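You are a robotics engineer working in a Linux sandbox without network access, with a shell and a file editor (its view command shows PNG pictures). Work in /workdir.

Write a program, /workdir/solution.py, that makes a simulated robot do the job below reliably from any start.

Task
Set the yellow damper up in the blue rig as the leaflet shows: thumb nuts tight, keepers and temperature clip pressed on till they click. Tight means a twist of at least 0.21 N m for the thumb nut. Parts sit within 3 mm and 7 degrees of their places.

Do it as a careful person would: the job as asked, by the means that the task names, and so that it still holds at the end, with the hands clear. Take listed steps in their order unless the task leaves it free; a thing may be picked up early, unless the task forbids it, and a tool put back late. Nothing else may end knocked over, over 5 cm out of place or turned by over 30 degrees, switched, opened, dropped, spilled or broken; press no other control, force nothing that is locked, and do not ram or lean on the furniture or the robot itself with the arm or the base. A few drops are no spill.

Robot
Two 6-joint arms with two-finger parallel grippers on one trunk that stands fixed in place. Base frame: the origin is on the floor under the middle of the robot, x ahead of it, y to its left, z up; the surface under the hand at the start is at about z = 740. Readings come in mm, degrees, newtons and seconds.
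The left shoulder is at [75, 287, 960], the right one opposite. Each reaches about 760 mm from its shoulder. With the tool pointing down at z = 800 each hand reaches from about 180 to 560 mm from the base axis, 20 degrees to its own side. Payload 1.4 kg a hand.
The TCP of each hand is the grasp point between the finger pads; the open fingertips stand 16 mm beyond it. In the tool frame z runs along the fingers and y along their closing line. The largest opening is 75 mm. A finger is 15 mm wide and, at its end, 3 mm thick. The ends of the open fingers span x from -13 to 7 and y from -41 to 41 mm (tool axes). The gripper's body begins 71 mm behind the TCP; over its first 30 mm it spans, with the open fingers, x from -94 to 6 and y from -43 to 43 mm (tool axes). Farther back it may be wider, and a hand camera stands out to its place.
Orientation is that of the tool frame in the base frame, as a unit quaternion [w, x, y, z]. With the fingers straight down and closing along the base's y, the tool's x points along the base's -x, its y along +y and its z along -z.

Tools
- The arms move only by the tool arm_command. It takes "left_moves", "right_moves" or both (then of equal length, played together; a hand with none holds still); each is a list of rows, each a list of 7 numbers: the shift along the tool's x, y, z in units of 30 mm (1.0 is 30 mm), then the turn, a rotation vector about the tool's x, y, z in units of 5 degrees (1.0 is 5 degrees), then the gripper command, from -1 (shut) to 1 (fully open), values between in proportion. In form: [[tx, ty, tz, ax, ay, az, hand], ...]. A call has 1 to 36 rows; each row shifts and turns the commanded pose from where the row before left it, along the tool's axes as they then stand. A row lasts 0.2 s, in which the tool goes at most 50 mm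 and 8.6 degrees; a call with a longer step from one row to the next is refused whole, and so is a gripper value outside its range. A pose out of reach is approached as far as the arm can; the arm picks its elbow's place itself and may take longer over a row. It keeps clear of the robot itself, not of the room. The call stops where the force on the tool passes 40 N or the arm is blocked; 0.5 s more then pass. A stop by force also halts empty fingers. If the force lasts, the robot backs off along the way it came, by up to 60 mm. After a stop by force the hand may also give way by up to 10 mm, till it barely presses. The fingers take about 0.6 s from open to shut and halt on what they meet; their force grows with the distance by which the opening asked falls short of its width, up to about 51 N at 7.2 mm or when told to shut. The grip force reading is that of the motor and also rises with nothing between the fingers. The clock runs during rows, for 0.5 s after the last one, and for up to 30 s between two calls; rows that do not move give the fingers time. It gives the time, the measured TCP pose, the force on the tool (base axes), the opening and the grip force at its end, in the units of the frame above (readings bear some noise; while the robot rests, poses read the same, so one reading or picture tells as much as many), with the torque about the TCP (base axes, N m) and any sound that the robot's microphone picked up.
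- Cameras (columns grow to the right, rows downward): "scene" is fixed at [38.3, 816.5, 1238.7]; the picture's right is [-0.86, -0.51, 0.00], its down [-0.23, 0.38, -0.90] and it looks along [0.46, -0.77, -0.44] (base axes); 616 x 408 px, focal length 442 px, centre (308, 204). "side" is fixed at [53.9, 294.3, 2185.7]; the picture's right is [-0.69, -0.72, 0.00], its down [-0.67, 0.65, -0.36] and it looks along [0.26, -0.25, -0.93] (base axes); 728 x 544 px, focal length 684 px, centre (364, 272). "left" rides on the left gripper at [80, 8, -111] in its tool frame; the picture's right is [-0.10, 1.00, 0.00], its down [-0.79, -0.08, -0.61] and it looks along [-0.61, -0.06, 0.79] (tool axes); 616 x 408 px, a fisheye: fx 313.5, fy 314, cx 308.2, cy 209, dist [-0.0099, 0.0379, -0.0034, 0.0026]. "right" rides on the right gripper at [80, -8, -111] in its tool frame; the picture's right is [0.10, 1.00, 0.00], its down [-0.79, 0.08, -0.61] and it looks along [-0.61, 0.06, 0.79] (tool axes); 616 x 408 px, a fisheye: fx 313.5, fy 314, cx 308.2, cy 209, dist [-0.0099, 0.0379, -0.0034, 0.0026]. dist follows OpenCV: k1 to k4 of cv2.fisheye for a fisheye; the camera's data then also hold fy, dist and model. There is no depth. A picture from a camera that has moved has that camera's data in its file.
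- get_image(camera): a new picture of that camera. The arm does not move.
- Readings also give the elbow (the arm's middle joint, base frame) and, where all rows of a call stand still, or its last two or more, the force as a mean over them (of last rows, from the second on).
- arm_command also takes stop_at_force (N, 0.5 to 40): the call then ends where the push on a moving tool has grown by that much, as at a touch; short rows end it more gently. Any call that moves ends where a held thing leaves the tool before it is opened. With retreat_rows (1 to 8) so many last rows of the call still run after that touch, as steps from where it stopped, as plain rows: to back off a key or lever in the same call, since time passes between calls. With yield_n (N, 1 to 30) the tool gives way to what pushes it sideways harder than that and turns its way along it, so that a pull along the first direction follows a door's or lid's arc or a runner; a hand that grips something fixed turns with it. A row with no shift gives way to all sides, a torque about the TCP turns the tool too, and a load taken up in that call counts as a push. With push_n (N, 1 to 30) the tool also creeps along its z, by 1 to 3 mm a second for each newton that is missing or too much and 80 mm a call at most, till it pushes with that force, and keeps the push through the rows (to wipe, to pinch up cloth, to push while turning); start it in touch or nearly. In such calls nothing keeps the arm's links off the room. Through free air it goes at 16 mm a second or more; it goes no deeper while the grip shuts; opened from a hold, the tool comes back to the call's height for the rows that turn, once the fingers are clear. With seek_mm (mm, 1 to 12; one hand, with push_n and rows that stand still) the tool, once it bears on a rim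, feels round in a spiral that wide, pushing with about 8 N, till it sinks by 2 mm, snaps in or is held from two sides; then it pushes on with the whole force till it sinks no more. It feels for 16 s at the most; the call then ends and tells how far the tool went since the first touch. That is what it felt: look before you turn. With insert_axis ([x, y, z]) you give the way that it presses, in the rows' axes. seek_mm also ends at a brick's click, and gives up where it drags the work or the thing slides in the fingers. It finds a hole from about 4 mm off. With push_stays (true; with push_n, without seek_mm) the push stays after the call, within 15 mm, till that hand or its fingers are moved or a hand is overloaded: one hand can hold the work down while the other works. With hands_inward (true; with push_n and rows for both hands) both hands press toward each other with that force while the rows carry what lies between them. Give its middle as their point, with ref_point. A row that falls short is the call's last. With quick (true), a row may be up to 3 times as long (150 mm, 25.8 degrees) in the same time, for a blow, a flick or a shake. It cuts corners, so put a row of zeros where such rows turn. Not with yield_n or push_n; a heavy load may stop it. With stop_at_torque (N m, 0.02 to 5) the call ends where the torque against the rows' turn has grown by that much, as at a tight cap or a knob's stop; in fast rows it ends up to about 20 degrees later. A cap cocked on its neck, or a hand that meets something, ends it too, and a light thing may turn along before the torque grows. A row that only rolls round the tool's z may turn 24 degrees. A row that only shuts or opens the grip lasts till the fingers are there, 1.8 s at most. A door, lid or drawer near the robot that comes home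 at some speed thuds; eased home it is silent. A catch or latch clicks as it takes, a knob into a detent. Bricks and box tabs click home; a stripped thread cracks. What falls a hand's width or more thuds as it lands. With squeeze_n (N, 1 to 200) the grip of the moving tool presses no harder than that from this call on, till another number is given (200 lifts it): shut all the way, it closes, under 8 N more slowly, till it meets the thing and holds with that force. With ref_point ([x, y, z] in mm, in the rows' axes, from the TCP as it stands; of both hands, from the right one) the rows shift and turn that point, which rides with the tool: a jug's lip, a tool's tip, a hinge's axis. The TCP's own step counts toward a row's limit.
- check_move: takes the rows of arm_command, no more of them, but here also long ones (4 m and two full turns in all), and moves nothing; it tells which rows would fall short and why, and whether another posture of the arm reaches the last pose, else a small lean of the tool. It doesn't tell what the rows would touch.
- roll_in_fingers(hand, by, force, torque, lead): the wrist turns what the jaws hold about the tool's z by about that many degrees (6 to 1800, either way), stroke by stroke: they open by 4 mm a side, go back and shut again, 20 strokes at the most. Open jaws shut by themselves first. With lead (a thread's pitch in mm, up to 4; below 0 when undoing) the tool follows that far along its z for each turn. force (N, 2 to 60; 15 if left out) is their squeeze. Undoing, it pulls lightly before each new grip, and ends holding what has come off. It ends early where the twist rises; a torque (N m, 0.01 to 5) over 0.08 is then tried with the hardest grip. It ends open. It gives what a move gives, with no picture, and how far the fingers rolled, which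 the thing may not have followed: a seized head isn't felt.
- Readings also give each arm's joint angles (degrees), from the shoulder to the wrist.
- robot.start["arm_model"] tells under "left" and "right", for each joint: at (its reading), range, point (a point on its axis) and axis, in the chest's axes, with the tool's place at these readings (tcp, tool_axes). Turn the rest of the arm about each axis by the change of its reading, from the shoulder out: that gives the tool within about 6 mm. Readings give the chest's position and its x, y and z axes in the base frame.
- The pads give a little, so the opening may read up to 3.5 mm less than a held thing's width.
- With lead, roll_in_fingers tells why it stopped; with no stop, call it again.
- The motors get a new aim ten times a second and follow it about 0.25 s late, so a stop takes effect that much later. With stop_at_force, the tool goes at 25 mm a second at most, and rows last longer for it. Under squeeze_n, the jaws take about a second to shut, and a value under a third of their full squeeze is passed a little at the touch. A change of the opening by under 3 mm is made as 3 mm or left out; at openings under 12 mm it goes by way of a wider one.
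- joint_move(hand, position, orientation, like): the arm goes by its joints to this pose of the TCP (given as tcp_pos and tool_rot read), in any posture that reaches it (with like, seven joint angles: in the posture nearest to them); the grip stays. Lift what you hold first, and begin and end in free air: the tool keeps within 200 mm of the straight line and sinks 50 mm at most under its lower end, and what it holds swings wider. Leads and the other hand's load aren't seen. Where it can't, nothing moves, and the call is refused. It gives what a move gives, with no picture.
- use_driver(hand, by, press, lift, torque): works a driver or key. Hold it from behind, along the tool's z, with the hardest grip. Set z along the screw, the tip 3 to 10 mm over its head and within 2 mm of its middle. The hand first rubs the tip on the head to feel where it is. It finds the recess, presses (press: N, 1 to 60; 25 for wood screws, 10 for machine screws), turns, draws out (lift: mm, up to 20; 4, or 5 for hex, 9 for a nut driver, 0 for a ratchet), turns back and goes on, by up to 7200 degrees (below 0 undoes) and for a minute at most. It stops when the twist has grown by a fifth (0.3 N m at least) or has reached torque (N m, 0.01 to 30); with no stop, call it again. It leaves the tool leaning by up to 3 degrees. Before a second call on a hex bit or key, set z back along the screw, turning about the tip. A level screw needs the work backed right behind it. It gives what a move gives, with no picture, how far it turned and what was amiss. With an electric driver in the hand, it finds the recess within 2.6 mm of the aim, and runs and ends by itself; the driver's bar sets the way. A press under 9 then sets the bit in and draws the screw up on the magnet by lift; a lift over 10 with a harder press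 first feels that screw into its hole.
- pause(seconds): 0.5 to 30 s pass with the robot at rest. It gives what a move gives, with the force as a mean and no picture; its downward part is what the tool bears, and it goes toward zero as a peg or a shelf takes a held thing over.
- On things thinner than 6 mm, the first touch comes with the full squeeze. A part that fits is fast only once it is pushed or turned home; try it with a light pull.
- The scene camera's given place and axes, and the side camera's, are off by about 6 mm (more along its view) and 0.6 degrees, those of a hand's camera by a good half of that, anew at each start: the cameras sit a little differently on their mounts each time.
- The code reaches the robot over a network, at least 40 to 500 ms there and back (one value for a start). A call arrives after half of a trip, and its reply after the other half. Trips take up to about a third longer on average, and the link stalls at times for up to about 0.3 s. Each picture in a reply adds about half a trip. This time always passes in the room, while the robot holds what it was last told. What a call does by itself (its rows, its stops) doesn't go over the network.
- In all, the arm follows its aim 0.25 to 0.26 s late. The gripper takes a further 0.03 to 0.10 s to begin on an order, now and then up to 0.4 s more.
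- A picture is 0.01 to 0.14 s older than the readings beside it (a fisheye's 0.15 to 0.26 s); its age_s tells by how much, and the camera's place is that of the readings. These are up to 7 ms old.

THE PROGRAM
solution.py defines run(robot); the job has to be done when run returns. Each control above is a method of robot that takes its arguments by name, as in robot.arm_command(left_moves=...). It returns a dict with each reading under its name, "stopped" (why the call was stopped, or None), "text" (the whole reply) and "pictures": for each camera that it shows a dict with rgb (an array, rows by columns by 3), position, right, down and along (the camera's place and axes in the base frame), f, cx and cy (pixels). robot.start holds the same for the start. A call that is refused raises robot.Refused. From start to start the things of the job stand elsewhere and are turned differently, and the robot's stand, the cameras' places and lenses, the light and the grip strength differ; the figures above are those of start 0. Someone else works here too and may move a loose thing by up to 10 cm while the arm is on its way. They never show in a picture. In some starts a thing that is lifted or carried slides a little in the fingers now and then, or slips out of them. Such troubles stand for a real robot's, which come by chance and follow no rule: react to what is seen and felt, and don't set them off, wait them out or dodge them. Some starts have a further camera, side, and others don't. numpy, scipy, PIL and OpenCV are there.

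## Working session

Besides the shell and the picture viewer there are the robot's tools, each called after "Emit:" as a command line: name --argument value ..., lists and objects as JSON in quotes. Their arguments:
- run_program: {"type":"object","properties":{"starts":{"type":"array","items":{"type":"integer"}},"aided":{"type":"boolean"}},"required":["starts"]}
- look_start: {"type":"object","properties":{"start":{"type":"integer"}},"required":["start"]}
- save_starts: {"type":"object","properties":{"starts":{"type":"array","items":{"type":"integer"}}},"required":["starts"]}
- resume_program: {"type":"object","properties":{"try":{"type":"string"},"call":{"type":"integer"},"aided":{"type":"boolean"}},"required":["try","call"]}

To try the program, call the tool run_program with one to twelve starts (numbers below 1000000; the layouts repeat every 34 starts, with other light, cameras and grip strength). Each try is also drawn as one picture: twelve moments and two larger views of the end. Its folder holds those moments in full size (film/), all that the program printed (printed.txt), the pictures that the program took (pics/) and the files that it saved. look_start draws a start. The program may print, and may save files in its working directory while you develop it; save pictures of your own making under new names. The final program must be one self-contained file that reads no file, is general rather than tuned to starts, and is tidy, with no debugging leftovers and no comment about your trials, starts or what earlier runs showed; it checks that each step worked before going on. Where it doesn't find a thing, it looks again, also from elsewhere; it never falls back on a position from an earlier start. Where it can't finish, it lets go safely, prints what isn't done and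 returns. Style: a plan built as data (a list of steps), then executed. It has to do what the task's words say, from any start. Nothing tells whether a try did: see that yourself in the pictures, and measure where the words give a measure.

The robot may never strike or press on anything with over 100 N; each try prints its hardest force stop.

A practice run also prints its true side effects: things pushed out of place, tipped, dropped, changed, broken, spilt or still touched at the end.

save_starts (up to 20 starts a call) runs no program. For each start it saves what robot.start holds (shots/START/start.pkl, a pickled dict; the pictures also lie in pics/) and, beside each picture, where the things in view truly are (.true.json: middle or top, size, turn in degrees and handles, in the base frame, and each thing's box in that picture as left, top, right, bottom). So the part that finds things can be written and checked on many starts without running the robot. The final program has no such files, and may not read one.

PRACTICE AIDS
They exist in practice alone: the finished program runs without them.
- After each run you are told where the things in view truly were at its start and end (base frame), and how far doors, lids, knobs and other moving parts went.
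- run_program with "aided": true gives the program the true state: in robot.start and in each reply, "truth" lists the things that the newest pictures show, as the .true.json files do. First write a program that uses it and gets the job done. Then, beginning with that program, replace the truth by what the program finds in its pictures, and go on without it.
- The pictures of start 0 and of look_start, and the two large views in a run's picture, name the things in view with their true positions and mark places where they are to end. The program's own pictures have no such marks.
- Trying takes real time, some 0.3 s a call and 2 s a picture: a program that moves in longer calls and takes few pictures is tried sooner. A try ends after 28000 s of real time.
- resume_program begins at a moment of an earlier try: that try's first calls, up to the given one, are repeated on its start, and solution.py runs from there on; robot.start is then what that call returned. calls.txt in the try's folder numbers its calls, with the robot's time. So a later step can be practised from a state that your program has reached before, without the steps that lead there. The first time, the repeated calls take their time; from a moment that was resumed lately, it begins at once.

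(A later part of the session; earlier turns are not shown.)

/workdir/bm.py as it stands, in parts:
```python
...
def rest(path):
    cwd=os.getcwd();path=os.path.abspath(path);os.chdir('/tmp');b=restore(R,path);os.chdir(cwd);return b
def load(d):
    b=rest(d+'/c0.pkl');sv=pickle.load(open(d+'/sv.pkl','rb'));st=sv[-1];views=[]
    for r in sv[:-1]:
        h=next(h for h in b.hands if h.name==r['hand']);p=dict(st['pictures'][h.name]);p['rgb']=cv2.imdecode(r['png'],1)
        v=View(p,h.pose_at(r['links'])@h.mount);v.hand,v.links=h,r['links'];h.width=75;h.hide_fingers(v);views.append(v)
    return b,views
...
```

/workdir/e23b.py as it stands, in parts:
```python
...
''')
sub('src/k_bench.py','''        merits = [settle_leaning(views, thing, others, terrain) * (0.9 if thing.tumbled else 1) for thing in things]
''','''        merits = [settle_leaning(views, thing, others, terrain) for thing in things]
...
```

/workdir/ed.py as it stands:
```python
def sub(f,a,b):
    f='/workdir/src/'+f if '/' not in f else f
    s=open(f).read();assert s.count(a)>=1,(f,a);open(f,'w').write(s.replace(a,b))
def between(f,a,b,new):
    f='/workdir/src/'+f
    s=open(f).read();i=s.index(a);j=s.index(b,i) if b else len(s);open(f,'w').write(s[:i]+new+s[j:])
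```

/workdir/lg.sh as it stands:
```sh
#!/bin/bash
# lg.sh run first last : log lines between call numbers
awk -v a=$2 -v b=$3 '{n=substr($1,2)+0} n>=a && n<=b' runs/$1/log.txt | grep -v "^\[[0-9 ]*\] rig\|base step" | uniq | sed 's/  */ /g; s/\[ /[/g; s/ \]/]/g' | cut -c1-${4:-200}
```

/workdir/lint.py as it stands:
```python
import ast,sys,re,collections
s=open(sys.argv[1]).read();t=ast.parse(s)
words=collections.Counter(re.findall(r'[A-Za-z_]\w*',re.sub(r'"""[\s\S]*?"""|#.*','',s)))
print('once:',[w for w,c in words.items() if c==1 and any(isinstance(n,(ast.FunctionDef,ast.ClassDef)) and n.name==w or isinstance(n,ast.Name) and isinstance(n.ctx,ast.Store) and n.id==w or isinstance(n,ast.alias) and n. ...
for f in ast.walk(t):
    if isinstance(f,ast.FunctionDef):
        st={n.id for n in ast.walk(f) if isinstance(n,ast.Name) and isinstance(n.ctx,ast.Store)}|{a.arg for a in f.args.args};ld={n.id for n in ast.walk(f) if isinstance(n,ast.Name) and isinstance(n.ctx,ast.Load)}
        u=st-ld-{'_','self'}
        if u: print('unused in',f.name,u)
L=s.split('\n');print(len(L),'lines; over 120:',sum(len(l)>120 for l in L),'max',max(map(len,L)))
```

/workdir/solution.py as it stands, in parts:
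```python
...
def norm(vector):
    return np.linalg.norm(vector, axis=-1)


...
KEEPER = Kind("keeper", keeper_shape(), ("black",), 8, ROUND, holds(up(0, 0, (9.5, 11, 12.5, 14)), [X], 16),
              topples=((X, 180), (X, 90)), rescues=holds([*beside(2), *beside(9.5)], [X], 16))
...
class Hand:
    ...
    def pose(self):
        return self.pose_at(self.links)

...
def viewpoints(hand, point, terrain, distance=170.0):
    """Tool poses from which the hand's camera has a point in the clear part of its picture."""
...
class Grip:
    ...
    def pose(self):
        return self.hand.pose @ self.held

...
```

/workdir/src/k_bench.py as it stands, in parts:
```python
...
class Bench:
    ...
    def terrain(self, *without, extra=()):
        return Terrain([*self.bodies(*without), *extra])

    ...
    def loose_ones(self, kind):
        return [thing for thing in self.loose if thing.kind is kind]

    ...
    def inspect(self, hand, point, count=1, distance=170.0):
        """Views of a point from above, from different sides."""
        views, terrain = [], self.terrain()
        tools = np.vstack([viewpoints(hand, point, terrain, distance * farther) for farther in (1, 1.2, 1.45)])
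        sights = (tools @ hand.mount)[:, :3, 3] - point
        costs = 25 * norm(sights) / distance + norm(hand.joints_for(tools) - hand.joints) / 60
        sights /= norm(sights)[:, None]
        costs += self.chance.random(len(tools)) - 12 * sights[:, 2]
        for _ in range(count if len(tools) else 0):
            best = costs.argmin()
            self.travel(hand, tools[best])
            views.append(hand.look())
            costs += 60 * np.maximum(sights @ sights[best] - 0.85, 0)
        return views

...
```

```bash
cd /workdir && cmp solution.py sol_053.py && echo release-on-disk; python - <<'E'
import glob,json,numpy as np,cv2
d='runs/054_start195'
fs=sorted(glob.glob(d+'/pics/*_right.json'),key=lambda f:int(f.split('/')[-1].split('_')[0]))
K=np.array([658.5,-52.5,747.]);ims=[]
for f in fs:
    n=int(f.split('/')[-1].split('_')[0])
    if 110<n<1062:
        c=json.load(open(f));p=K-c['position'];q=np.array([p@c['right'],p@c['down'],p@c['along']])
        r=np.hypot(*q[:2]);t=np.arctan2(r,q[2]);u=c['cx']+c['f']*t*q[0]/r;v=c['cy']+c['f']*t*q[1]/r
        print(n,np.round(c['position']).astype(int),int(u),int(v),end=' | ')
        if 430<n<720 and 100<u<516 and 30<v<260 and np.linalg.norm(p)<290:
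            im=cv2.copyMakeBorder(cv2.imread(f[:-4]+'png'),100,100,100,100,0)[int(v):int(v)+200,int(u):int(u)+200];im=cv2.resize(im,None,fx=1.5,fy=1.5,interpolation=cv2.INTER_CUBIC)
            cv2.putText(im,str(n),(5,20),0,0.6,(0,0,255),2);ims.append(im)
ims=ims[:24]
while len(ims)%6: ims.append(ims[0]*0)
cv2.imwrite('v/a.png',np.vstack([np.hstack(ims[i:i+6]) for i in range(0,len(ims),6)]))
E
./lg.sh 049_start127 526 560
```

```text
release-on-disk
211 [ 535 -153  875] 477 42 | 225 [ 570 -148  893] 165 -36 | 229 [ 578 -154  882] 182 -27 | 257 [ 572 -149  881] 163 -17 | 278 [ 577 -153  883] 179 -29 | 318 [ 296 -266  856] 421 254 | 328 [458 -83 937] 215 72 | 335 [457 -80 926] 212 76 | 343 [460 -80 933] 219 68 | 357 [454 -85 895] 206 114 | 472 [ 328 -304  865] 71 170 | 480 [453 -88 940] 225 50 | 483 [450 -83 928] 216 59 | 505 [449 -88 916] 218 73 | 545 [503 -58 827] 284 96 | 549 [ 550 -166  964] 434 41 | 553 [ 559 -165  874] 454 31 | 557 [500 -74 842] 215 17 | 561 [432 -78 960] 195 92 | 565 [504 -61 828] 291 98 | 569 [ 557 -286  900] 241 150 | 574 [ 558 -226  868] 455 93 | 578 [ 550 -153  847] 330 15 | 582 [406 -84 924] 187 86 | 586 [503 -65 822] 296 113 | 590 [556 -92 982] 409 25 | 594 [ 558 -180  852] 483 86 | 598 [486 -30 896] 226 14 | 603 [398 -36 924] 203 96 | 805 [ 381 -278  836] 472 213 | 816 [ 537 -147  925] 196 -15 | 823 [ 533 -144  906] 180 -9 | 947 [ 496 -131  915] 194 8 | 951 [412  44 843] -164 -115 | 968 [504 -45 885] 19 -145 | 971 [506 -45 866] -4 -129 | 994 [341 135 849] 35 86 | 998 [528 -58 950] 178 -89 | 1059 [513 -71 822] 282 130 | [526 951] after step [-0.07 -0.5 -0.24 0.09 -0. 0.] sup 0.53 n 102 [0.53, 0.53, 0.48, 0.46, 0.18]
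[526 951] there 0.53 0.00 0.94
[526 951] STEP 7 ok cpu 3.12 []
[526 951] checkpoint c8
[526 951] aside keeper [93.5 -130.47 -0.] [-160. -80. 0.]
[532 970] pick look step [-0.35 0.8 -0.34 -0. -0. 0.] sup 0.58 n 42 0.65
[538 980] pick look step [2.06 0.72 1.16 -0. 0. -0.] sup 0.78 n 88 0.00
[548 996] shut 14.20 16 [-0.12 -1.07 -0.26 -0.49 0.02 -0.18]
[553 1004] held step [-0.69 -0.24 -1.2 0.1 -0. 0.] sup 0.81 n 58
[555 1007] over [1.74 2.53 6.49 0.2 -0.44 0.11] [-0.29 -0.28 -1.]
[560 1015] == washer on the crosshead pin left 9.84 32 True 0.00 pitch 35.00 at [0. 0. 3.] [-88.74 327.98 19.]
```

View /workdir/v/a.png

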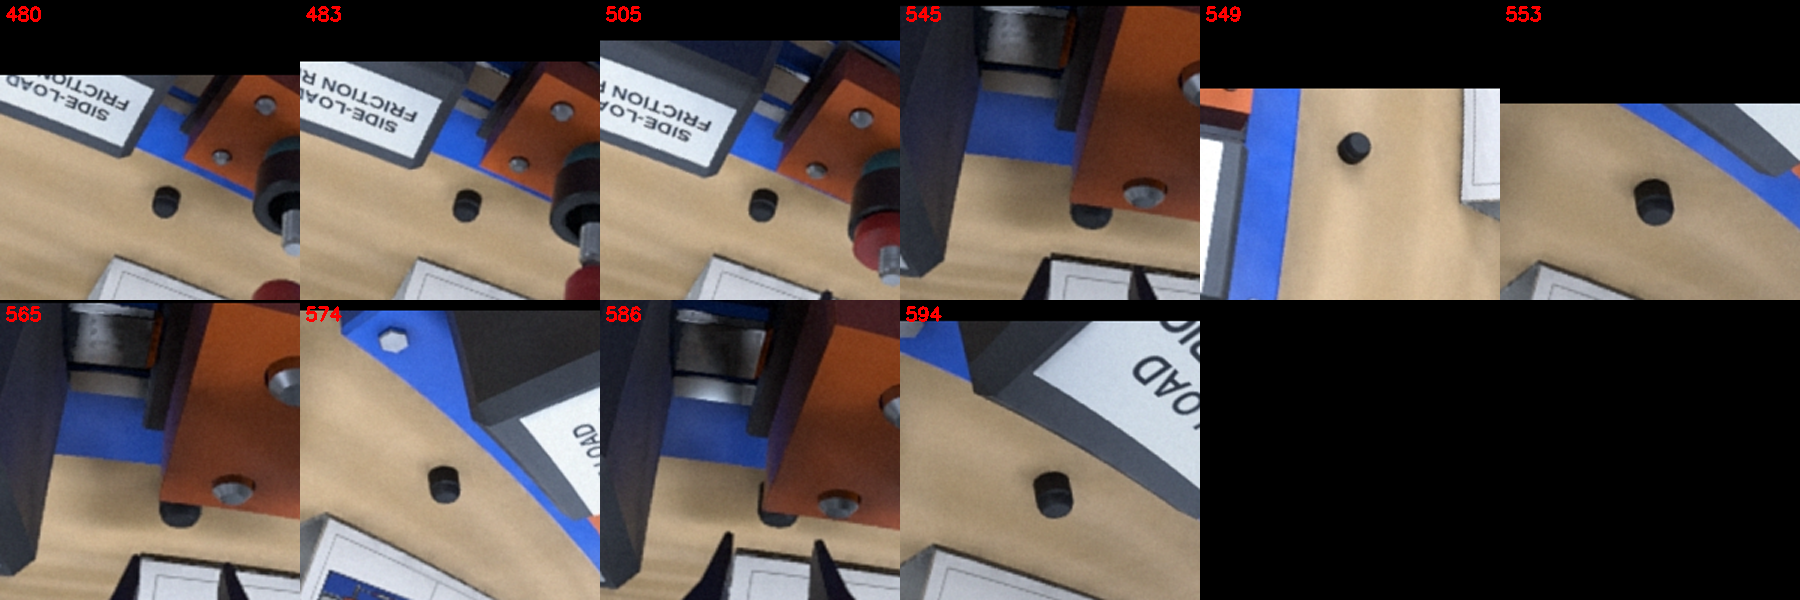

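```bash
cd /workdir && python - <<'E'
from ed import *
sub('k_bench.py','''        tools = np.vstack([viewpoints(hand, point, terrain, distance * farther) for farther in (1, 1.2, 1.45)])
''','''        tools = np.vstack([viewpoints(hand, point, terrain, distance * farther) for farther in (1, 1.2, 1.45)])
        if not len(tools):
            tools = np.vstack([viewpoints(hand, point, terrain, distance * farther) for farther in (1.6, 1.8, 2)])
''')
E
python mk.py release && python lint.py solution.py && diff sol_053.py solution.py; cp solution.py sol_055.py; cat > t_vp.py <<'E'
from bm import *
b=rest('runs/049_start127/c8.pkl');k=min(b.loose_ones(KEEPER),key=lambda t:t.pose[1,3]);T=b.terrain();h=b.hands[1]
for dx in (0,3,6,12):
    p=k.middle+(dx,0,0);print(dx,[len(viewpoints(h,p,T,170*f)) for f in (1,1.2,1.45,1.6,1.8,2)])
E
timeout 60 python t_vp.py
```

```text
once: ['numpy', '__post_init__', 'run']
2379 lines; over 120: 0 max 120
1863a1864,1865
>         if not len(tools):
>             tools = np.vstack([viewpoints(hand, point, terrain, distance * farther) for farther in (1.6, 1.8, 2)])
0 [0, 0, 1, 4, 9, 9]
3 [0, 0, 1, 4, 9, 9]
6 [0, 0, 0, 4, 9, 9]
12 [0, 0, 1, 4, 9, 9]
```

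Emit:
run_program --starts '[229,196,197,198,199,200,201,202,203,220]'

```text
start 229: the program ran to its end; ended at 2566 s after 1386 calls; force stops 0; side effects: none; picture: runs/055_start229/film.png
truly, at the start (base frame, mm): load cell middle [632.0, 474.0, 775.0], turned 145.0 degrees; crosshead block middle [688.0, -155.0, 775.0], turned -179.0 degrees; test damper middle [330.0, 27.0, 758.0], turned -88.0 degrees; eye spacer middle [335.0, 369.0, 746.0], turned -148.0 degrees; eye bush middle [600.0, 368.0, 753.0], turned 22.0 degrees; eye washer middle [496.0, 461.0, 760.0], turned -110.0 degrees; load weight middle [418.0, -178.0, 747.0], turned 51.0 degrees; eye spacer middle [430.0, -253.0, 746.0], turned 78.0 degrees; eye bush middle [344.0, -175.0, 753.0], turned -79.0 degrees; eye washer middle [476.0, 405.0, 760.0], turned -110.0 degrees; load weight middle [552.0, -342.0, 747.0], turned -115.0 degrees; stroke sensor middle [419.0, 168.0, 748.0], turned -93.0 degrees; load saddle middle [480.0, -446.0, 762.0], turned 135.0 degrees; thumb nut middle [374.0, 497.0, 748.0], turned -80.0 degrees; sensor keeper middle [451.0, 336.0, 747.0], turned -88.0 degrees; thumb nut middle [528.0, -262.0, 748.0], turned -80.0 degrees
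truly, at the end (base frame, mm): load cell middle [564.0, 256.0, 795.0], turned -92.0 degrees; crosshead block middle [565.0, -38.0, 795.0], turned -89.0 degrees; test damper middle [564.0, 99.0, 802.0], turned -90.0 degrees; eye spacer middle [563.0, 225.0, 786.0], turned 168.0 degrees; eye bush middle [564.0, 225.0, 806.0], turned -61.0 degrees; eye washer middle [563.0, 225.0, 821.0], turned 28.0 degrees; load weight middle [566.0, 104.0, 839.0], turned 75.0 degrees; eye spacer middle [564.0, -25.0, 786.0], turned 105.0 degrees; eye bush middle [564.0, -25.0, 806.0], turned -119.0 degrees; eye washer middle [564.0, -26.0, 821.0], turned -123.0 degrees; load weight middle [566.0, 105.0, 853.0], turned -60.0 degrees; stroke sensor middle [499.0, 70.0, 778.0], turned -90.0 degrees; load saddle middle [565.0, 104.0, 842.0], turned -90.0 degrees; thumb nut middle [563.0, 225.0, 831.0], turned -32.0 degrees; sensor keeper middle [499.0, 170.0, 790.0], turned -161.0 degrees; thumb nut middle [564.0, -25.0, 831.0], turned 36.0 degrees
done: load cell on its pad
done: crosshead on the carriage
spacer on the load cell pin: it isn't where it was
done: spacer on the load cell pin
done: spacer on the crosshead pin
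done: damper on both pins
done: bush in the eye on the load cell pin
done: bush in the eye on the crosshead pin
done: washer on the load cell pin
done: washer on the crosshead pin
done: thumb nut tight on the load cell pin
done: thumb nut tight on the crosshead pin
done: sensor on its studs
done: keeper on the left stud
done: keeper on the right stud
done: temperature clip on the green band
saddle on its posts: stopped (right hand): the held thing left the tool; the commanded pose is now the measured one
done: saddle on its posts
done: first weight on the saddle
done: second weight on the saddle

start 196: the program ran to its end; ended at 1925 s after 1019 calls; force stops 0; side effects: none; picture: runs/055_start196/film.png
truly, at the start (base frame, mm): load cell middle [273.0, 423.0, 775.0], turned -14.0 degrees; crosshead block middle [385.0, -183.0, 775.0], turned -26.0 degrees; test damper middle [267.0, 126.0, 758.0], turned -89.0 degrees; eye spacer middle [256.0, 585.0, 746.0], turned 172.0 degrees; eye bush middle [560.0, 116.0, 753.0], turned 59.0 degrees; eye washer middle [498.0, 493.0, 760.0], turned -111.0 degrees; load weight middle [274.0, -208.0, 747.0], turned 152.0 degrees; eye spacer middle [377.0, -254.0, 746.0], turned 90.0 degrees; eye bush middle [570.0, -113.0, 753.0], turned -101.0 degrees; eye washer middle [476.0, 438.0, 760.0], turned -111.0 degrees; load weight middle [449.0, -283.0, 747.0], turned 107.0 degrees; stroke sensor middle [340.0, 156.0, 748.0], turned -86.0 degrees; load saddle middle [238.0, -305.0, 762.0], turned -124.0 degrees; thumb nut middle [405.0, 481.0, 748.0], turned 158.0 degrees; sensor keeper middle [254.0, 328.0, 747.0], turned 146.0 degrees; thumb nut middle [307.0, -61.0, 748.0], turned -31.0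 degrees
truly, at the end (base frame, mm): load cell middle [465.0, 306.0, 795.0], turned -91.0 degrees; crosshead block middle [465.0, 12.0, 795.0], turned -91.0 degrees; test damper middle [464.0, 151.0, 802.0], turned -90.0 degrees; eye spacer middle [464.0, 275.0, 786.0], turned 98.0 degrees; eye bush middle [464.0, 275.0, 806.0], turned 23.0 degrees; eye washer middle [464.0, 275.0, 821.0], turned -71.0 degrees; load weight middle [465.0, 154.0, 839.0], turned -123.0 degrees; eye spacer middle [465.0, 25.0, 786.0], turned 108.0 degrees; eye bush middle [465.0, 25.0, 806.0], turned -61.0 degrees; eye washer middle [465.0, 25.0, 821.0], turned 108.0 degrees; load weight middle [465.0, 155.0, 853.0], turned 118.0 degrees; stroke sensor middle [400.0, 120.0, 778.0], turned -90.0 degrees; load saddle middle [465.0, 154.0, 842.0], turned -90.0 degrees; thumb nut middle [464.0, 275.0, 831.0], turned -121.0 degrees; sensor keeper middle [399.0, 220.0, 790.0], turned 25.0 degrees; thumb nut middle [465.0, 25.0, 831.0], turned 129.0 degrees
done: load cell on its pad
done: crosshead on the carriage
done: spacer on the load cell pin
done: spacer on the crosshead pin
done: damper on both pins
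done: bush in the eye on the load cell pin
bush in the eye on the crosshead pin: it isn't where it was
done: bush in the eye on the crosshead pin
done: washer on the load cell pin
done: washer on the crosshead pin
done: thumb nut tight on the load cell pin
done: thumb nut tight on the crosshead pin
done: sensor on its studs
done: keeper on the left stud
done: keeper on the right stud
done: temperature clip on the green band
done: saddle on its posts
done: first weight on the saddle
done: second weight on the saddle

start 197: the program ran to its end; ended at 2106 s after 1075 calls; force stops 0; side effects: none; picture: runs/055_start197/film.png
truly, at the start (base frame, mm): load cell middle [610.0, 401.0, 775.0], turned -112.0 degrees; crosshead block middle [503.0, -235.0, 775.0], turned 89.0 degrees; test damper middle [265.0, 98.0, 758.0], turned -85.0 degrees; eye spacer middle [592.0, 301.0, 746.0], turned -148.0 degrees; eye bush middle [282.0, 396.0, 753.0], turned 102.0 degrees; eye washer middle [395.0, 471.0, 760.0], turned -110.0 degrees; load weight middle [341.0, -400.0, 747.0], turned 61.0 degrees; eye spacer middle [581.0, -179.0, 746.0], turned -130.0 degrees; eye bush middle [585.0, -42.0, 753.0], turned -53.0 degrees; eye washer middle [374.0, 415.0, 760.0], turned -110.0 degrees; load weight middle [312.0, -95.0, 747.0], turned -164.0 degrees; stroke sensor middle [333.0, 66.0, 748.0], turned -98.0 degrees; load saddle middle [482.0, -385.0, 762.0], turned -127.0 degrees; thumb nut middle [298.0, 482.0, 748.0], turned -7.0 degrees; sensor keeper middle [327.0, 320.0, 747.0], turned -139.0 degrees; thumb nut middle [263.0, -177.0, 748.0], turned -69.0 degrees
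truly, at the end (base frame, mm): load cell middle [465.0, 256.0, 795.0], turned -91.0 degrees; crosshead block middle [465.0, -37.0, 795.0], turned -90.0 degrees; test damper middle [464.0, 100.0, 802.0], turned -90.0 degrees; eye spacer middle [464.0, 225.0, 786.0], turned -162.0 degrees; eye bush middle [464.0, 225.0, 806.0], turned -41.0 degrees; eye washer middle [464.0, 225.0, 821.0], turned 107.0 degrees; load weight middle [465.0, 106.0, 853.0], turned -174.0 degrees; eye spacer middle [465.0, -25.0, 786.0], turned -114.0 degrees; eye bush middle [464.0, -25.0, 806.0], turned -62.0 degrees; eye washer middle [465.0, -25.0, 821.0], turned 153.0 degrees; load weight middle [465.0, 106.0, 839.0], turned -129.0 degrees; stroke sensor middle [399.0, 69.0, 778.0], turned -90.0 degrees; load saddle middle [465.0, 105.0, 842.0], turned -90.0 degrees; thumb nut middle [464.0, 225.0, 831.0], turned 24.0 degrees; sensor keeper middle [399.0, 170.0, 790.0], turned 168.0 degrees; thumb nut middle [465.0, -25.0, 831.0], turned 121.0 degrees
done: load cell on its pad
done: crosshead on the carriage
done: spacer on the load cell pin
done: spacer on the crosshead pin
done: damper on both pins
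done: bush in the eye on the load cell pin
bush in the eye on the crosshead pin: it doesn't sit in its place
done: bush in the eye on the crosshead pin
done: washer on the load cell pin
done: washer on the crosshead pin
done: thumb nut tight on the load cell pin
done: thumb nut tight on the crosshead pin
done: sensor on its studs
done: keeper on the left stud
done: keeper on the right stud
done: temperature clip on the green band
done: saddle on its posts
done: first weight on the saddle
done: second weight on the saddle

start 198: the program ran to its end; ended at 2181 s after 1080 calls; force stops 0; side effects: none; picture: runs/055_start198/film.png
truly, at the start (base frame, mm): load cell middle [696.0, 409.0, 775.0], turned -74.0 degrees; crosshead block middle [501.0, -343.0, 775.0], turned 160.0 degrees; test damper middle [300.0, 55.0, 758.0], turned 94.0 degrees; eye spacer middle [467.0, 411.0, 746.0], turned -78.0 degrees; eye bush middle [284.0, 230.0, 753.0], turned -177.0 degrees; eye washer middle [590.0, 447.0, 760.0], turned -100.0 degrees; load weight middle [319.0, -439.0, 747.0], turned 95.0 degrees; eye spacer middle [384.0, -170.0, 746.0], turned -39.0 degrees; eye bush middle [352.0, -295.0, 753.0], turned 117.0 degrees; eye washer middle [580.0, 388.0, 760.0], turned -100.0 degrees; load weight middle [296.0, -177.0, 747.0], turned 86.0 degrees; stroke sensor middle [397.0, 101.0, 748.0], turned -91.0 degrees; load saddle middle [641.0, -83.0, 762.0], turned -167.0 degrees; thumb nut middle [289.0, 439.0, 748.0], turned 27.0 degrees; sensor keeper middle [353.0, 513.0, 747.0], turned -4.0 degrees; thumb nut middle [388.0, -52.0, 748.0], turned -149.0 degrees
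truly, at the end (base frame, mm): load cell middle [515.0, 256.0, 795.0], turned -91.0 degrees; crosshead block middle [514.0, -38.0, 795.0], turned -89.0 degrees; test damper middle [514.0, 100.0, 802.0], turned -90.0 degrees; eye spacer middle [514.0, 225.0, 786.0], turned -107.0 degrees; eye bush middle [514.0, 225.0, 806.0], turned 90.0 degrees; eye washer middle [514.0, 225.0, 821.0], turned 179.0 degrees; load weight middle [516.0, 105.0, 853.0], turned -121.0 degrees; eye spacer middle [514.0, -25.0, 786.0], turned -42.0 degrees; eye bush middle [514.0, -25.0, 806.0], turned -164.0 degrees; eye washer middle [514.0, -26.0, 821.0], turned -97.0 degrees; load weight middle [516.0, 105.0, 839.0], turned 131.0 degrees; stroke sensor middle [449.0, 71.0, 778.0], turned -90.0 degrees; load saddle middle [515.0, 105.0, 842.0], turned -90.0 degrees; thumb nut middle [514.0, 225.0, 831.0], turned 53.0 degrees; sensor keeper middle [449.0, 170.0, 790.0], turned -130.0 degrees; thumb nut middle [514.0, -25.0, 831.0], turned -60.0 degrees
done: load cell on its pad
done: crosshead on the carriage
done: spacer on the load cell pin
done: spacer on the crosshead pin
damper on both pins: it isn't where it was
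done: damper on both pins
done: bush in the eye on the load cell pin
done: bush in the eye on the crosshead pin
done: washer on the load cell pin
done: washer on the crosshead pin
done: thumb nut tight on the load cell pin
done: thumb nut tight on the crosshead pin
done: sensor on its studs
done: keeper on the left stud
done: keeper on the right stud
done: temperature clip on the green band
done: saddle on its posts
done: first weight on the saddle
done: second weight on the saddle

start 199: the program ran to its end; ended at 2207 s after 1090 calls; force stops 0; side effects: none; picture: runs/055_start199/film.png
truly, at the start (base frame, mm): load cell middle [575.0, 360.0, 775.0], turned -179.0 degrees; crosshead block middle [273.0, -227.0, 775.0], turned 158.0 degrees; test damper middle [263.0, 8.0, 758.0], turned -92.0 degrees; eye spacer middle [542.0, 243.0, 746.0], turned -171.0 degrees; eye bush middle [203.0, 56.0, 753.0], turned -169.0 degrees; eye washer middle [394.0, 439.0, 760.0], turned -104.0 degrees; load weight middle [264.0, -341.0, 747.0], turned 163.0 degrees; eye spacer middle [200.0, -63.0, 746.0], turned 138.0 degrees; eye bush middle [569.0, -198.0, 753.0], turned 47.0 degrees; eye washer middle [379.0, 381.0, 760.0], turned -104.0 degrees; load weight middle [343.0, -416.0, 747.0], turned 70.0 degrees; stroke sensor middle [335.0, -48.0, 748.0], turned 99.0 degrees; load saddle middle [369.0, -339.0, 762.0], turned 89.0 degrees; thumb nut middle [238.0, 213.0, 748.0], turned -143.0 degrees; sensor keeper middle [527.0, 304.0, 747.0], turned -38.0 degrees; thumb nut middle [472.0, -281.0, 748.0], turned 168.0 degrees
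truly, at the end (base frame, mm): load cell middle [465.0, 206.0, 795.0], turned -91.0 degrees; crosshead block middle [465.0, -88.0, 795.0], turned -90.0 degrees; test damper middle [464.0, 49.0, 802.0], turned -90.0 degrees; eye spacer middle [464.0, 175.0, 786.0], turned 179.0 degrees; eye bush middle [464.0, 174.0, 806.0], turned -92.0 degrees; eye washer middle [464.0, 175.0, 821.0], turned -154.0 degrees; load weight middle [465.0, 55.0, 839.0], turned -70.0 degrees; eye spacer middle [465.0, -76.0, 786.0], turned 76.0 degrees; eye bush middle [465.0, -75.0, 806.0], turned 57.0 degrees; eye washer middle [465.0, -76.0, 821.0], turned 83.0 degrees; load weight middle [466.0, 55.0, 853.0], turned 170.0 degrees; stroke sensor middle [399.0, 20.0, 778.0], turned -90.0 degrees; load saddle middle [465.0, 55.0, 842.0], turned 89.0 degrees; thumb nut middle [464.0, 175.0, 831.0], turned -80.0 degrees; sensor keeper middle [399.0, 120.0, 790.0], turned -112.0 degrees; thumb nut middle [465.0, -75.0, 831.0], turned -59.0 degrees
done: load cell on its pad
done: crosshead on the carriage
done: spacer on the load cell pin
done: spacer on the crosshead pin
done: damper on both pins
done: bush in the eye on the load cell pin
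done: bush in the eye on the crosshead pin
done: washer on the load cell pin
done: washer on the crosshead pin
done: thumb nut tight on the load cell pin
done: thumb nut tight on the crosshead pin
done: sensor on its studs
done: keeper on the left stud
done: keeper on the right stud
done: temperature clip on the green band
done: saddle on its posts
done: first weight on the saddle
done: second weight on the saddle

start 200: the program ran to its end; ended at 2070 s after 1113 calls; force stops 0; side effects: none; picture: runs/055_start200/film.png
truly, at the start (base frame, mm): load cell middle [438.0, 557.0, 775.0], turned -4.0 degrees; crosshead block middle [719.0, -159.0, 775.0], turned 123.0 degrees; test damper middle [272.0, 210.0, 758.0], turned -91.0 degrees; eye spacer middle [205.0, 120.0, 746.0], turned -37.0 degrees; eye bush middle [351.0, 592.0, 753.0], turned -80.0 degrees; eye washer middle [357.0, 485.0, 760.0], turned -74.0 degrees; load weight middle [421.0, -226.0, 747.0], turned 180.0 degrees; eye spacer middle [542.0, 12.0, 746.0], turned -12.0 degrees; eye bush middle [406.0, -299.0, 753.0], turned 86.0 degrees; eye washer middle [373.0, 427.0, 760.0], turned -74.0 degrees; load weight middle [304.0, -294.0, 747.0], turned 77.0 degrees; stroke sensor middle [321.0, 108.0, 748.0], turned -88.0 degrees; load saddle middle [264.0, -71.0, 762.0], turned 59.0 degrees; thumb nut middle [338.0, 286.0, 748.0], turned 28.0 degrees; sensor keeper middle [468.0, 401.0, 747.0], turned 70.0 degrees; thumb nut middle [680.0, -280.0, 748.0], turned -136.0 degrees
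truly, at the end (base frame, mm): load cell middle [465.0, 306.0, 795.0], turned -91.0 degrees; crosshead block middle [465.0, 12.0, 795.0], turned -91.0 degrees; test damper middle [465.0, 150.0, 802.0], turned -90.0 degrees; eye spacer middle [464.0, 276.0, 786.0], turned 65.0 degrees; eye bush middle [463.0, 275.0, 806.0], turned -76.0 degrees; eye washer middle [463.0, 275.0, 821.0], turned 26.0 degrees; load weight middle [464.0, 154.0, 839.0], turned 180.0 degrees; eye spacer middle [466.0, 25.0, 786.0], turned -10.0 degrees; eye bush middle [465.0, 25.0, 806.0], turned 116.0 degrees; eye washer middle [465.0, 24.0, 821.0], turned -19.0 degrees; load weight middle [464.0, 154.0, 853.0], turned 152.0 degrees; stroke sensor middle [399.0, 120.0, 778.0], turned -90.0 degrees; load saddle middle [465.0, 154.0, 842.0], turned 90.0 degrees; thumb nut middle [464.0, 275.0, 831.0], turned 162.0 degrees; sensor keeper middle [399.0, 220.0, 790.0], turned -8.0 degrees; thumb nut middle [465.0, 25.0, 831.0], turned -45.0 degrees
done: load cell on its pad
done: crosshead on the carriage
done: spacer on the load cell pin
done: spacer on the crosshead pin
done: damper on both pins
done: bush in the eye on the load cell pin
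done: bush in the eye on the crosshead pin
done: washer on the load cell pin
done: washer on the crosshead pin
done: thumb nut tight on the load cell pin
thumb nut tight on the crosshead pin: it has shifted
done: thumb nut tight on the crosshead pin
done: sensor on its studs
done: keeper on the left stud
done: keeper on the right stud
done: temperature clip on the green band
done: saddle on its posts
done: first weight on the saddle
done: second weight on the saddle

start 201: the program ran to its end; ended at 1969 s after 1096 calls; force stops 2, the hardest at 50 N; side effects: none; picture: runs/055_start201/film.png
truly, at the start (base frame, mm): load cell middle [586.0, 130.0, 775.0], turned -80.0 degrees; crosshead block middle [524.0, -294.0, 775.0], turned 133.0 degrees; test damper middle [251.0, 121.0, 758.0], turned -90.0 degrees; eye spacer middle [251.0, 461.0, 746.0], turned 156.0 degrees; eye bush middle [446.0, 586.0, 753.0], turned 67.0 degrees; eye washer middle [321.0, 478.0, 760.0], turned -86.0 degrees; load weight middle [234.0, -217.0, 747.0], turned 4.0 degrees; eye spacer middle [322.0, -266.0, 746.0], turned -133.0 degrees; eye bush middle [610.0, 23.0, 753.0], turned -61.0 degrees; eye washer middle [325.0, 418.0, 760.0], turned -86.0 degrees; load weight middle [348.0, -179.0, 747.0], turned -22.0 degrees; stroke sensor middle [316.0, 119.0, 748.0], turned -89.0 degrees; load saddle middle [553.0, -177.0, 762.0], turned -40.0 degrees; thumb nut middle [199.0, 116.0, 748.0], turned 165.0 degrees; sensor keeper middle [231.0, 512.0, 747.0], turned -135.0 degrees; thumb nut middle [380.0, -251.0, 748.0], turned -121.0 degrees
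truly, at the end (base frame, mm): load cell middle [465.0, 306.0, 795.0], turned -91.0 degrees; crosshead block middle [464.0, 13.0, 795.0], turned -89.0 degrees; test damper middle [463.0, 150.0, 802.0], turned -90.0 degrees; eye spacer middle [464.0, 274.0, 786.0], turned 85.0 degrees; eye bush middle [463.0, 275.0, 806.0], turned -32.0 degrees; eye washer middle [464.0, 275.0, 821.0], turned -167.0 degrees; load weight middle [465.0, 156.0, 853.0], turned 114.0 degrees; eye spacer middle [464.0, 25.0, 786.0], turned -142.0 degrees; eye bush middle [464.0, 25.0, 806.0], turned -89.0 degrees; eye washer middle [464.0, 25.0, 821.0], turned 123.0 degrees; load weight middle [466.0, 156.0, 839.0], turned 29.0 degrees; stroke sensor middle [399.0, 120.0, 778.0], turned -90.0 degrees; load saddle middle [465.0, 156.0, 842.0], turned -90.0 degrees; thumb nut middle [464.0, 275.0, 831.0], turned 141.0 degrees; sensor keeper middle [399.0, 220.0, 790.0], turned 76.0 degrees; thumb nut middle [464.0, 25.0, 831.0], turned -9.0 degrees
done: load cell on its pad
done: crosshead on the carriage
done: spacer on the load cell pin
done: spacer on the crosshead pin
done: damper on both pins
done: bush in the eye on the load cell pin
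done: bush in the eye on the crosshead pin
done: washer on the load cell pin
done: washer on the crosshead pin
done: thumb nut tight on the load cell pin
done: thumb nut tight on the crosshead pin
done: sensor on its studs
done: keeper on the left stud
done: keeper on the right stud
done: temperature clip on the green band
saddle on its posts: stopped in row 8 (right hand): the held thing left the tool; the commanded pose is now the measured one
done: saddle on its posts
done: first weight on the saddle
done: second weight on the saddle

start 202: the program ran to its end; ended at 2920 s after 1358 calls; force stops 0; side effects: none; picture: runs/055_start202/film.png
truly, at the start (base frame, mm): load cell middle [545.0, 522.0, 775.0], turned -86.0 degrees; crosshead block middle [628.0, -176.0, 775.0], turned 22.0 degrees; test damper middle [328.0, 50.0, 758.0], turned -93.0 degrees; eye spacer middle [265.0, -20.0, 746.0], turned -151.0 degrees; eye bush middle [346.0, 487.0, 753.0], turned 64.0 degrees; eye washer middle [458.0, 451.0, 760.0], turned -86.0 degrees; load weight middle [284.0, -315.0, 747.0], turned 31.0 degrees; eye spacer middle [470.0, -334.0, 746.0], turned 23.0 degrees; eye bush middle [531.0, -310.0, 753.0], turned 168.0 degrees; eye washer middle [462.0, 391.0, 760.0], turned -86.0 degrees; load weight middle [760.0, -219.0, 747.0], turned 176.0 degrees; stroke sensor middle [393.0, 118.0, 748.0], turned 92.0 degrees; load saddle middle [454.0, -230.0, 762.0], turned -164.0 degrees; thumb nut middle [568.0, 376.0, 748.0], turned -9.0 degrees; sensor keeper middle [569.0, 420.0, 747.0], turned 56.0 degrees; thumb nut middle [515.0, -241.0, 748.0], turned 70.0 degrees
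truly, at the end (base frame, mm): load cell middle [514.0, 256.0, 795.0], turned -92.0 degrees; crosshead block middle [515.0, -38.0, 795.0], turned -91.0 degrees; test damper middle [514.0, 100.0, 802.0], turned -90.0 degrees; eye spacer middle [513.0, 224.0, 786.0], turned -90.0 degrees; eye bush middle [515.0, -25.0, 806.0], turned -1.0 degrees; eye washer middle [513.0, 225.0, 821.0], turned -61.0 degrees; load weight middle [515.0, 105.0, 839.0], turned 155.0 degrees; eye spacer middle [515.0, -26.0, 786.0], turned 69.0 degrees; eye bush middle [513.0, 225.0, 806.0], turned -170.0 degrees; eye washer middle [515.0, -26.0, 821.0], turned -127.0 degrees; load weight middle [515.0, 104.0, 853.0], turned -150.0 degrees; stroke sensor middle [449.0, 70.0, 778.0], turned -90.0 degrees; load saddle middle [515.0, 104.0, 842.0], turned -90.0 degrees; thumb nut middle [514.0, 225.0, 831.0], turned 86.0 degrees; sensor keeper middle [449.0, 170.0, 790.0], turned -31.0 degrees; thumb nut middle [515.0, -25.0, 831.0], turned -152.0 degrees
done: load cell on its pad
done: crosshead on the carriage
done: spacer on the load cell pin
spacer on the crosshead pin: it isn't where it was
done: spacer on the crosshead pin
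done: damper on both pins
bush in the eye on the load cell pin: stopped in row 6 (left hand): the held thing left the tool; the commanded pose is now the measured one
done: bush in the eye on the load cell pin
done: bush in the eye on the crosshead pin
done: washer on the load cell pin
done: washer on the crosshead pin
done: thumb nut tight on the load cell pin
done: thumb nut tight on the crosshead pin
done: sensor on its studs
done: keeper on the left stud
done: keeper on the right stud
done: temperature clip on the green band
done: saddle on its posts
first weight on the saddle: it wouldn't go on
first weight on the saddle: it has shifted
done: first weight on the saddle
done: second weight on the saddle

start 203: the program ran to its end; ended at 1975 s after 1039 calls; force stops 0; side effects: none; picture: runs/055_start203/film.png
truly, at the start (base frame, mm): load cell middle [479.0, 644.0, 775.0], turned -4.0 degrees; crosshead block middle [409.0, -130.0, 775.0], turned -96.0 degrees; test damper middle [297.0, 177.0, 758.0], turned -90.0 degrees; eye spacer middle [275.0, 425.0, 746.0], turned -73.0 degrees; eye bush middle [352.0, 289.0, 753.0], turned 161.0 degrees; eye washer middle [386.0, 457.0, 760.0], turned -117.0 degrees; load weight middle [426.0, -314.0, 747.0], turned 137.0 degrees; eye spacer middle [488.0, -106.0, 746.0], turned 57.0 degrees; eye bush middle [316.0, -252.0, 753.0], turned 98.0 degrees; eye washer middle [359.0, 403.0, 760.0], turned -117.0 degrees; load weight middle [729.0, -178.0, 747.0], turned 70.0 degrees; stroke sensor middle [352.0, -27.0, 748.0], turned -89.0 degrees; load saddle middle [580.0, -178.0, 762.0], turned 171.0 degrees; thumb nut middle [451.0, 550.0, 748.0], turned -16.0 degrees; sensor keeper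 middle [396.0, 519.0, 747.0], turned -62.0 degrees; thumb nut middle [356.0, 133.0, 748.0], turned 115.0 degrees
truly, at the end (base frame, mm): load cell middle [515.0, 356.0, 795.0], turned -91.0 degrees; crosshead block middle [516.0, 62.0, 795.0], turned -91.0 degrees; test damper middle [516.0, 199.0, 802.0], turned -90.0 degrees; eye spacer middle [515.0, 325.0, 786.0], turned -137.0 degrees; eye bush middle [515.0, 325.0, 806.0], turned -152.0 degrees; eye washer middle [514.0, 324.0, 821.0], turned 63.0 degrees; load weight middle [514.0, 205.0, 853.0], turned -132.0 degrees; eye spacer middle [516.0, 75.0, 786.0], turned 42.0 degrees; eye bush middle [516.0, 74.0, 806.0], turned 115.0 degrees; eye washer middle [516.0, 74.0, 821.0], turned -1.0 degrees; load weight middle [514.0, 206.0, 839.0], turned -177.0 degrees; stroke sensor middle [449.0, 170.0, 778.0], turned -90.0 degrees; load saddle middle [515.0, 205.0, 842.0], turned -90.0 degrees; thumb nut middle [514.0, 325.0, 831.0], turned 55.0 degrees; sensor keeper middle [449.0, 270.0, 790.0], turned -98.0 degrees; thumb nut middle [516.0, 75.0, 831.0], turned -109.0 degrees
load cell on its pad: it isn't where it was
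done: load cell on its pad
done: crosshead on the carriage
done: spacer on the load cell pin
done: spacer on the crosshead pin
done: damper on both pins
done: bush in the eye on the load cell pin
done: bush in the eye on the crosshead pin
done: washer on the load cell pin
done: washer on the crosshead pin
done: thumb nut tight on the load cell pin
done: thumb nut tight on the crosshead pin
done: sensor on its studs
done: keeper on the left stud
done: keeper on the right stud
done: temperature clip on the green band
done: saddle on its posts
done: first weight on the saddle
done: second weight on the saddle

start 220: the program ran to its end; ended at 2321 s after 1111 calls; force stops 0; side effects: none; picture: runs/055_start220/film.png
truly, at the start (base frame, mm): load cell middle [612.0, 429.0, 775.0], turned 172.0 degrees; crosshead block middle [545.0, -318.0, 775.0], turned -11.0 degrees; test damper middle [242.0, 81.0, 758.0], turned -105.0 degrees; eye spacer middle [238.0, 261.0, 746.0], turned -176.0 degrees; eye bush middle [508.0, 423.0, 753.0], turned 67.0 degrees; eye washer middle [351.0, 377.0, 760.0], turned -75.0 degrees; load weight middle [443.0, -429.0, 747.0], turned -94.0 degrees; eye spacer middle [314.0, -118.0, 746.0], turned 72.0 degrees; eye bush middle [542.0, -189.0, 753.0], turned 79.0 degrees; eye washer middle [366.0, 319.0, 760.0], turned -75.0 degrees; load weight middle [432.0, -325.0, 747.0], turned -65.0 degrees; stroke sensor middle [341.0, 49.0, 748.0], turned -91.0 degrees; load saddle middle [295.0, -406.0, 762.0], turned -37.0 degrees; thumb nut middle [471.0, 352.0, 748.0], turned -39.0 degrees; sensor keeper middle [224.0, 342.0, 747.0], turned 93.0 degrees; thumb nut middle [250.0, -241.0, 748.0], turned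 58.0 degrees
truly, at the end (base frame, mm): load cell middle [465.0, 206.0, 795.0], turned -91.0 degrees; crosshead block middle [465.0, -88.0, 795.0], turned -90.0 degrees; test damper middle [464.0, 49.0, 802.0], turned -90.0 degrees; eye spacer middle [463.0, 175.0, 786.0], turned -151.0 degrees; eye bush middle [463.0, 175.0, 806.0], turned -32.0 degrees; eye washer middle [464.0, 175.0, 821.0], turned -47.0 degrees; load weight middle [464.0, 56.0, 853.0], turned -29.0 degrees; eye spacer middle [466.0, -75.0, 786.0], turned 38.0 degrees; eye bush middle [465.0, -75.0, 806.0], turned 89.0 degrees; eye washer middle [465.0, -75.0, 821.0], turned -147.0 degrees; load weight middle [464.0, 56.0, 839.0], turned -15.0 degrees; stroke sensor middle [399.0, 20.0, 778.0], turned -90.0 degrees; load saddle middle [465.0, 55.0, 842.0], turned 90.0 degrees; thumb nut middle [464.0, 175.0, 831.0], turned 33.0 degrees; sensor keeper middle [399.0, 120.0, 790.0], turned -50.0 degrees; thumb nut middle [465.0, -75.0, 831.0], turned -133.0 degrees
done: load cell on its pad
done: crosshead on the carriage
done: spacer on the load cell pin
done: spacer on the crosshead pin
done: damper on both pins
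done: bush in the eye on the load cell pin
bush in the eye on the crosshead pin: it doesn't sit in its place
done: bush in the eye on the crosshead pin
done: washer on the load cell pin
done: washer on the crosshead pin
done: thumb nut tight on the load cell pin
done: thumb nut tight on the crosshead pin
done: sensor on its studs
done: keeper on the left stud
done: keeper on the right stud
done: temperature clip on the green band
done: saddle on its posts
done: first weight on the saddle
done: second weight on the saddle
```

```bash
cd /workdir && cmp solution.py runs/055_start229/solution.py && echo "same file as run" && python lint.py solution.py && grep -c "NOT done" runs/055_*/printed.txt | tr '\n' ' ' && cat > endk2.py <<'E'
import glob,cv2,json,numpy as np
S={229:(499,70),196:(399,120),197:(399,70),198:(449,70),199:(399,20),200:(399,120),201:(399,120),202:(449,70),203:(449,170),220:(399,20)}
rows=[[],[]]
for s,(x,y) in S.items():
    fs=sorted([f for f in glob.glob('runs/055_start%d/pics/*.json'%s) if ('left' in f or 'right' in f) and 'true' not in f],key=lambda f:-int(f.split('/')[-1].split('_')[0]))
    for row,P in zip(rows,((x,y-100,790.),(x+66,y+95,820.))):
        for f in fs:
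            c=json.load(open(f));p=np.array(P)-c['position'];q=np.array([p@c['right'],p@c['down'],p@c['along']])
            r=np.hypot(*q[:2]);t=np.arctan2(r,q[2]);u=c['cx']+c['f']*t*q[0]/r;v=c['cy']+c['f']*t*q[1]/r
            if 50<u<566 and 30<v<175 and np.linalg.norm(p)<300 and -p[2]>0.42*np.linalg.norm(p):
                im=cv2.copyMakeBorder(cv2.imread(f[:-4]+'png'),80,80,80,80,0)[int(v):int(v)+160,int(u):int(u)+160];im=cv2.resize(im,None,fx=2,fy=2,interpolation=cv2.INTER_CUBIC)
                cv2.putText(im,'%d %s/%s'%(s,f.split('/')[-1][:-5],fs[0].split('/')[-1].split('_')[0]),(5,20),0,0.6,(0,0,255),2);row.append(im);break
ims=rows[0]+rows[1]
cv2.imwrite('v/a.png',np.vstack([np.hstack(ims[i:i+5]) for i in range(0,20,5)]))
E
python endk2.py
```

```text
same file as run
once: ['numpy', '__post_init__', 'run']
2379 lines; over 120: 0 max 120
runs/055_start196/printed.txt:0 runs/055_start197/printed.txt:0 runs/055_start198/printed.txt:0 runs/055_start199/printed.txt:0 runs/055_start200/printed.txt:0 runs/055_start201/printed.txt:0 runs/055_start202/printed.txt:0 runs/055_start203/printed.txt:0 runs/055_start220/printed.txt:0 runs/055_start229/printed.txt:0 
```

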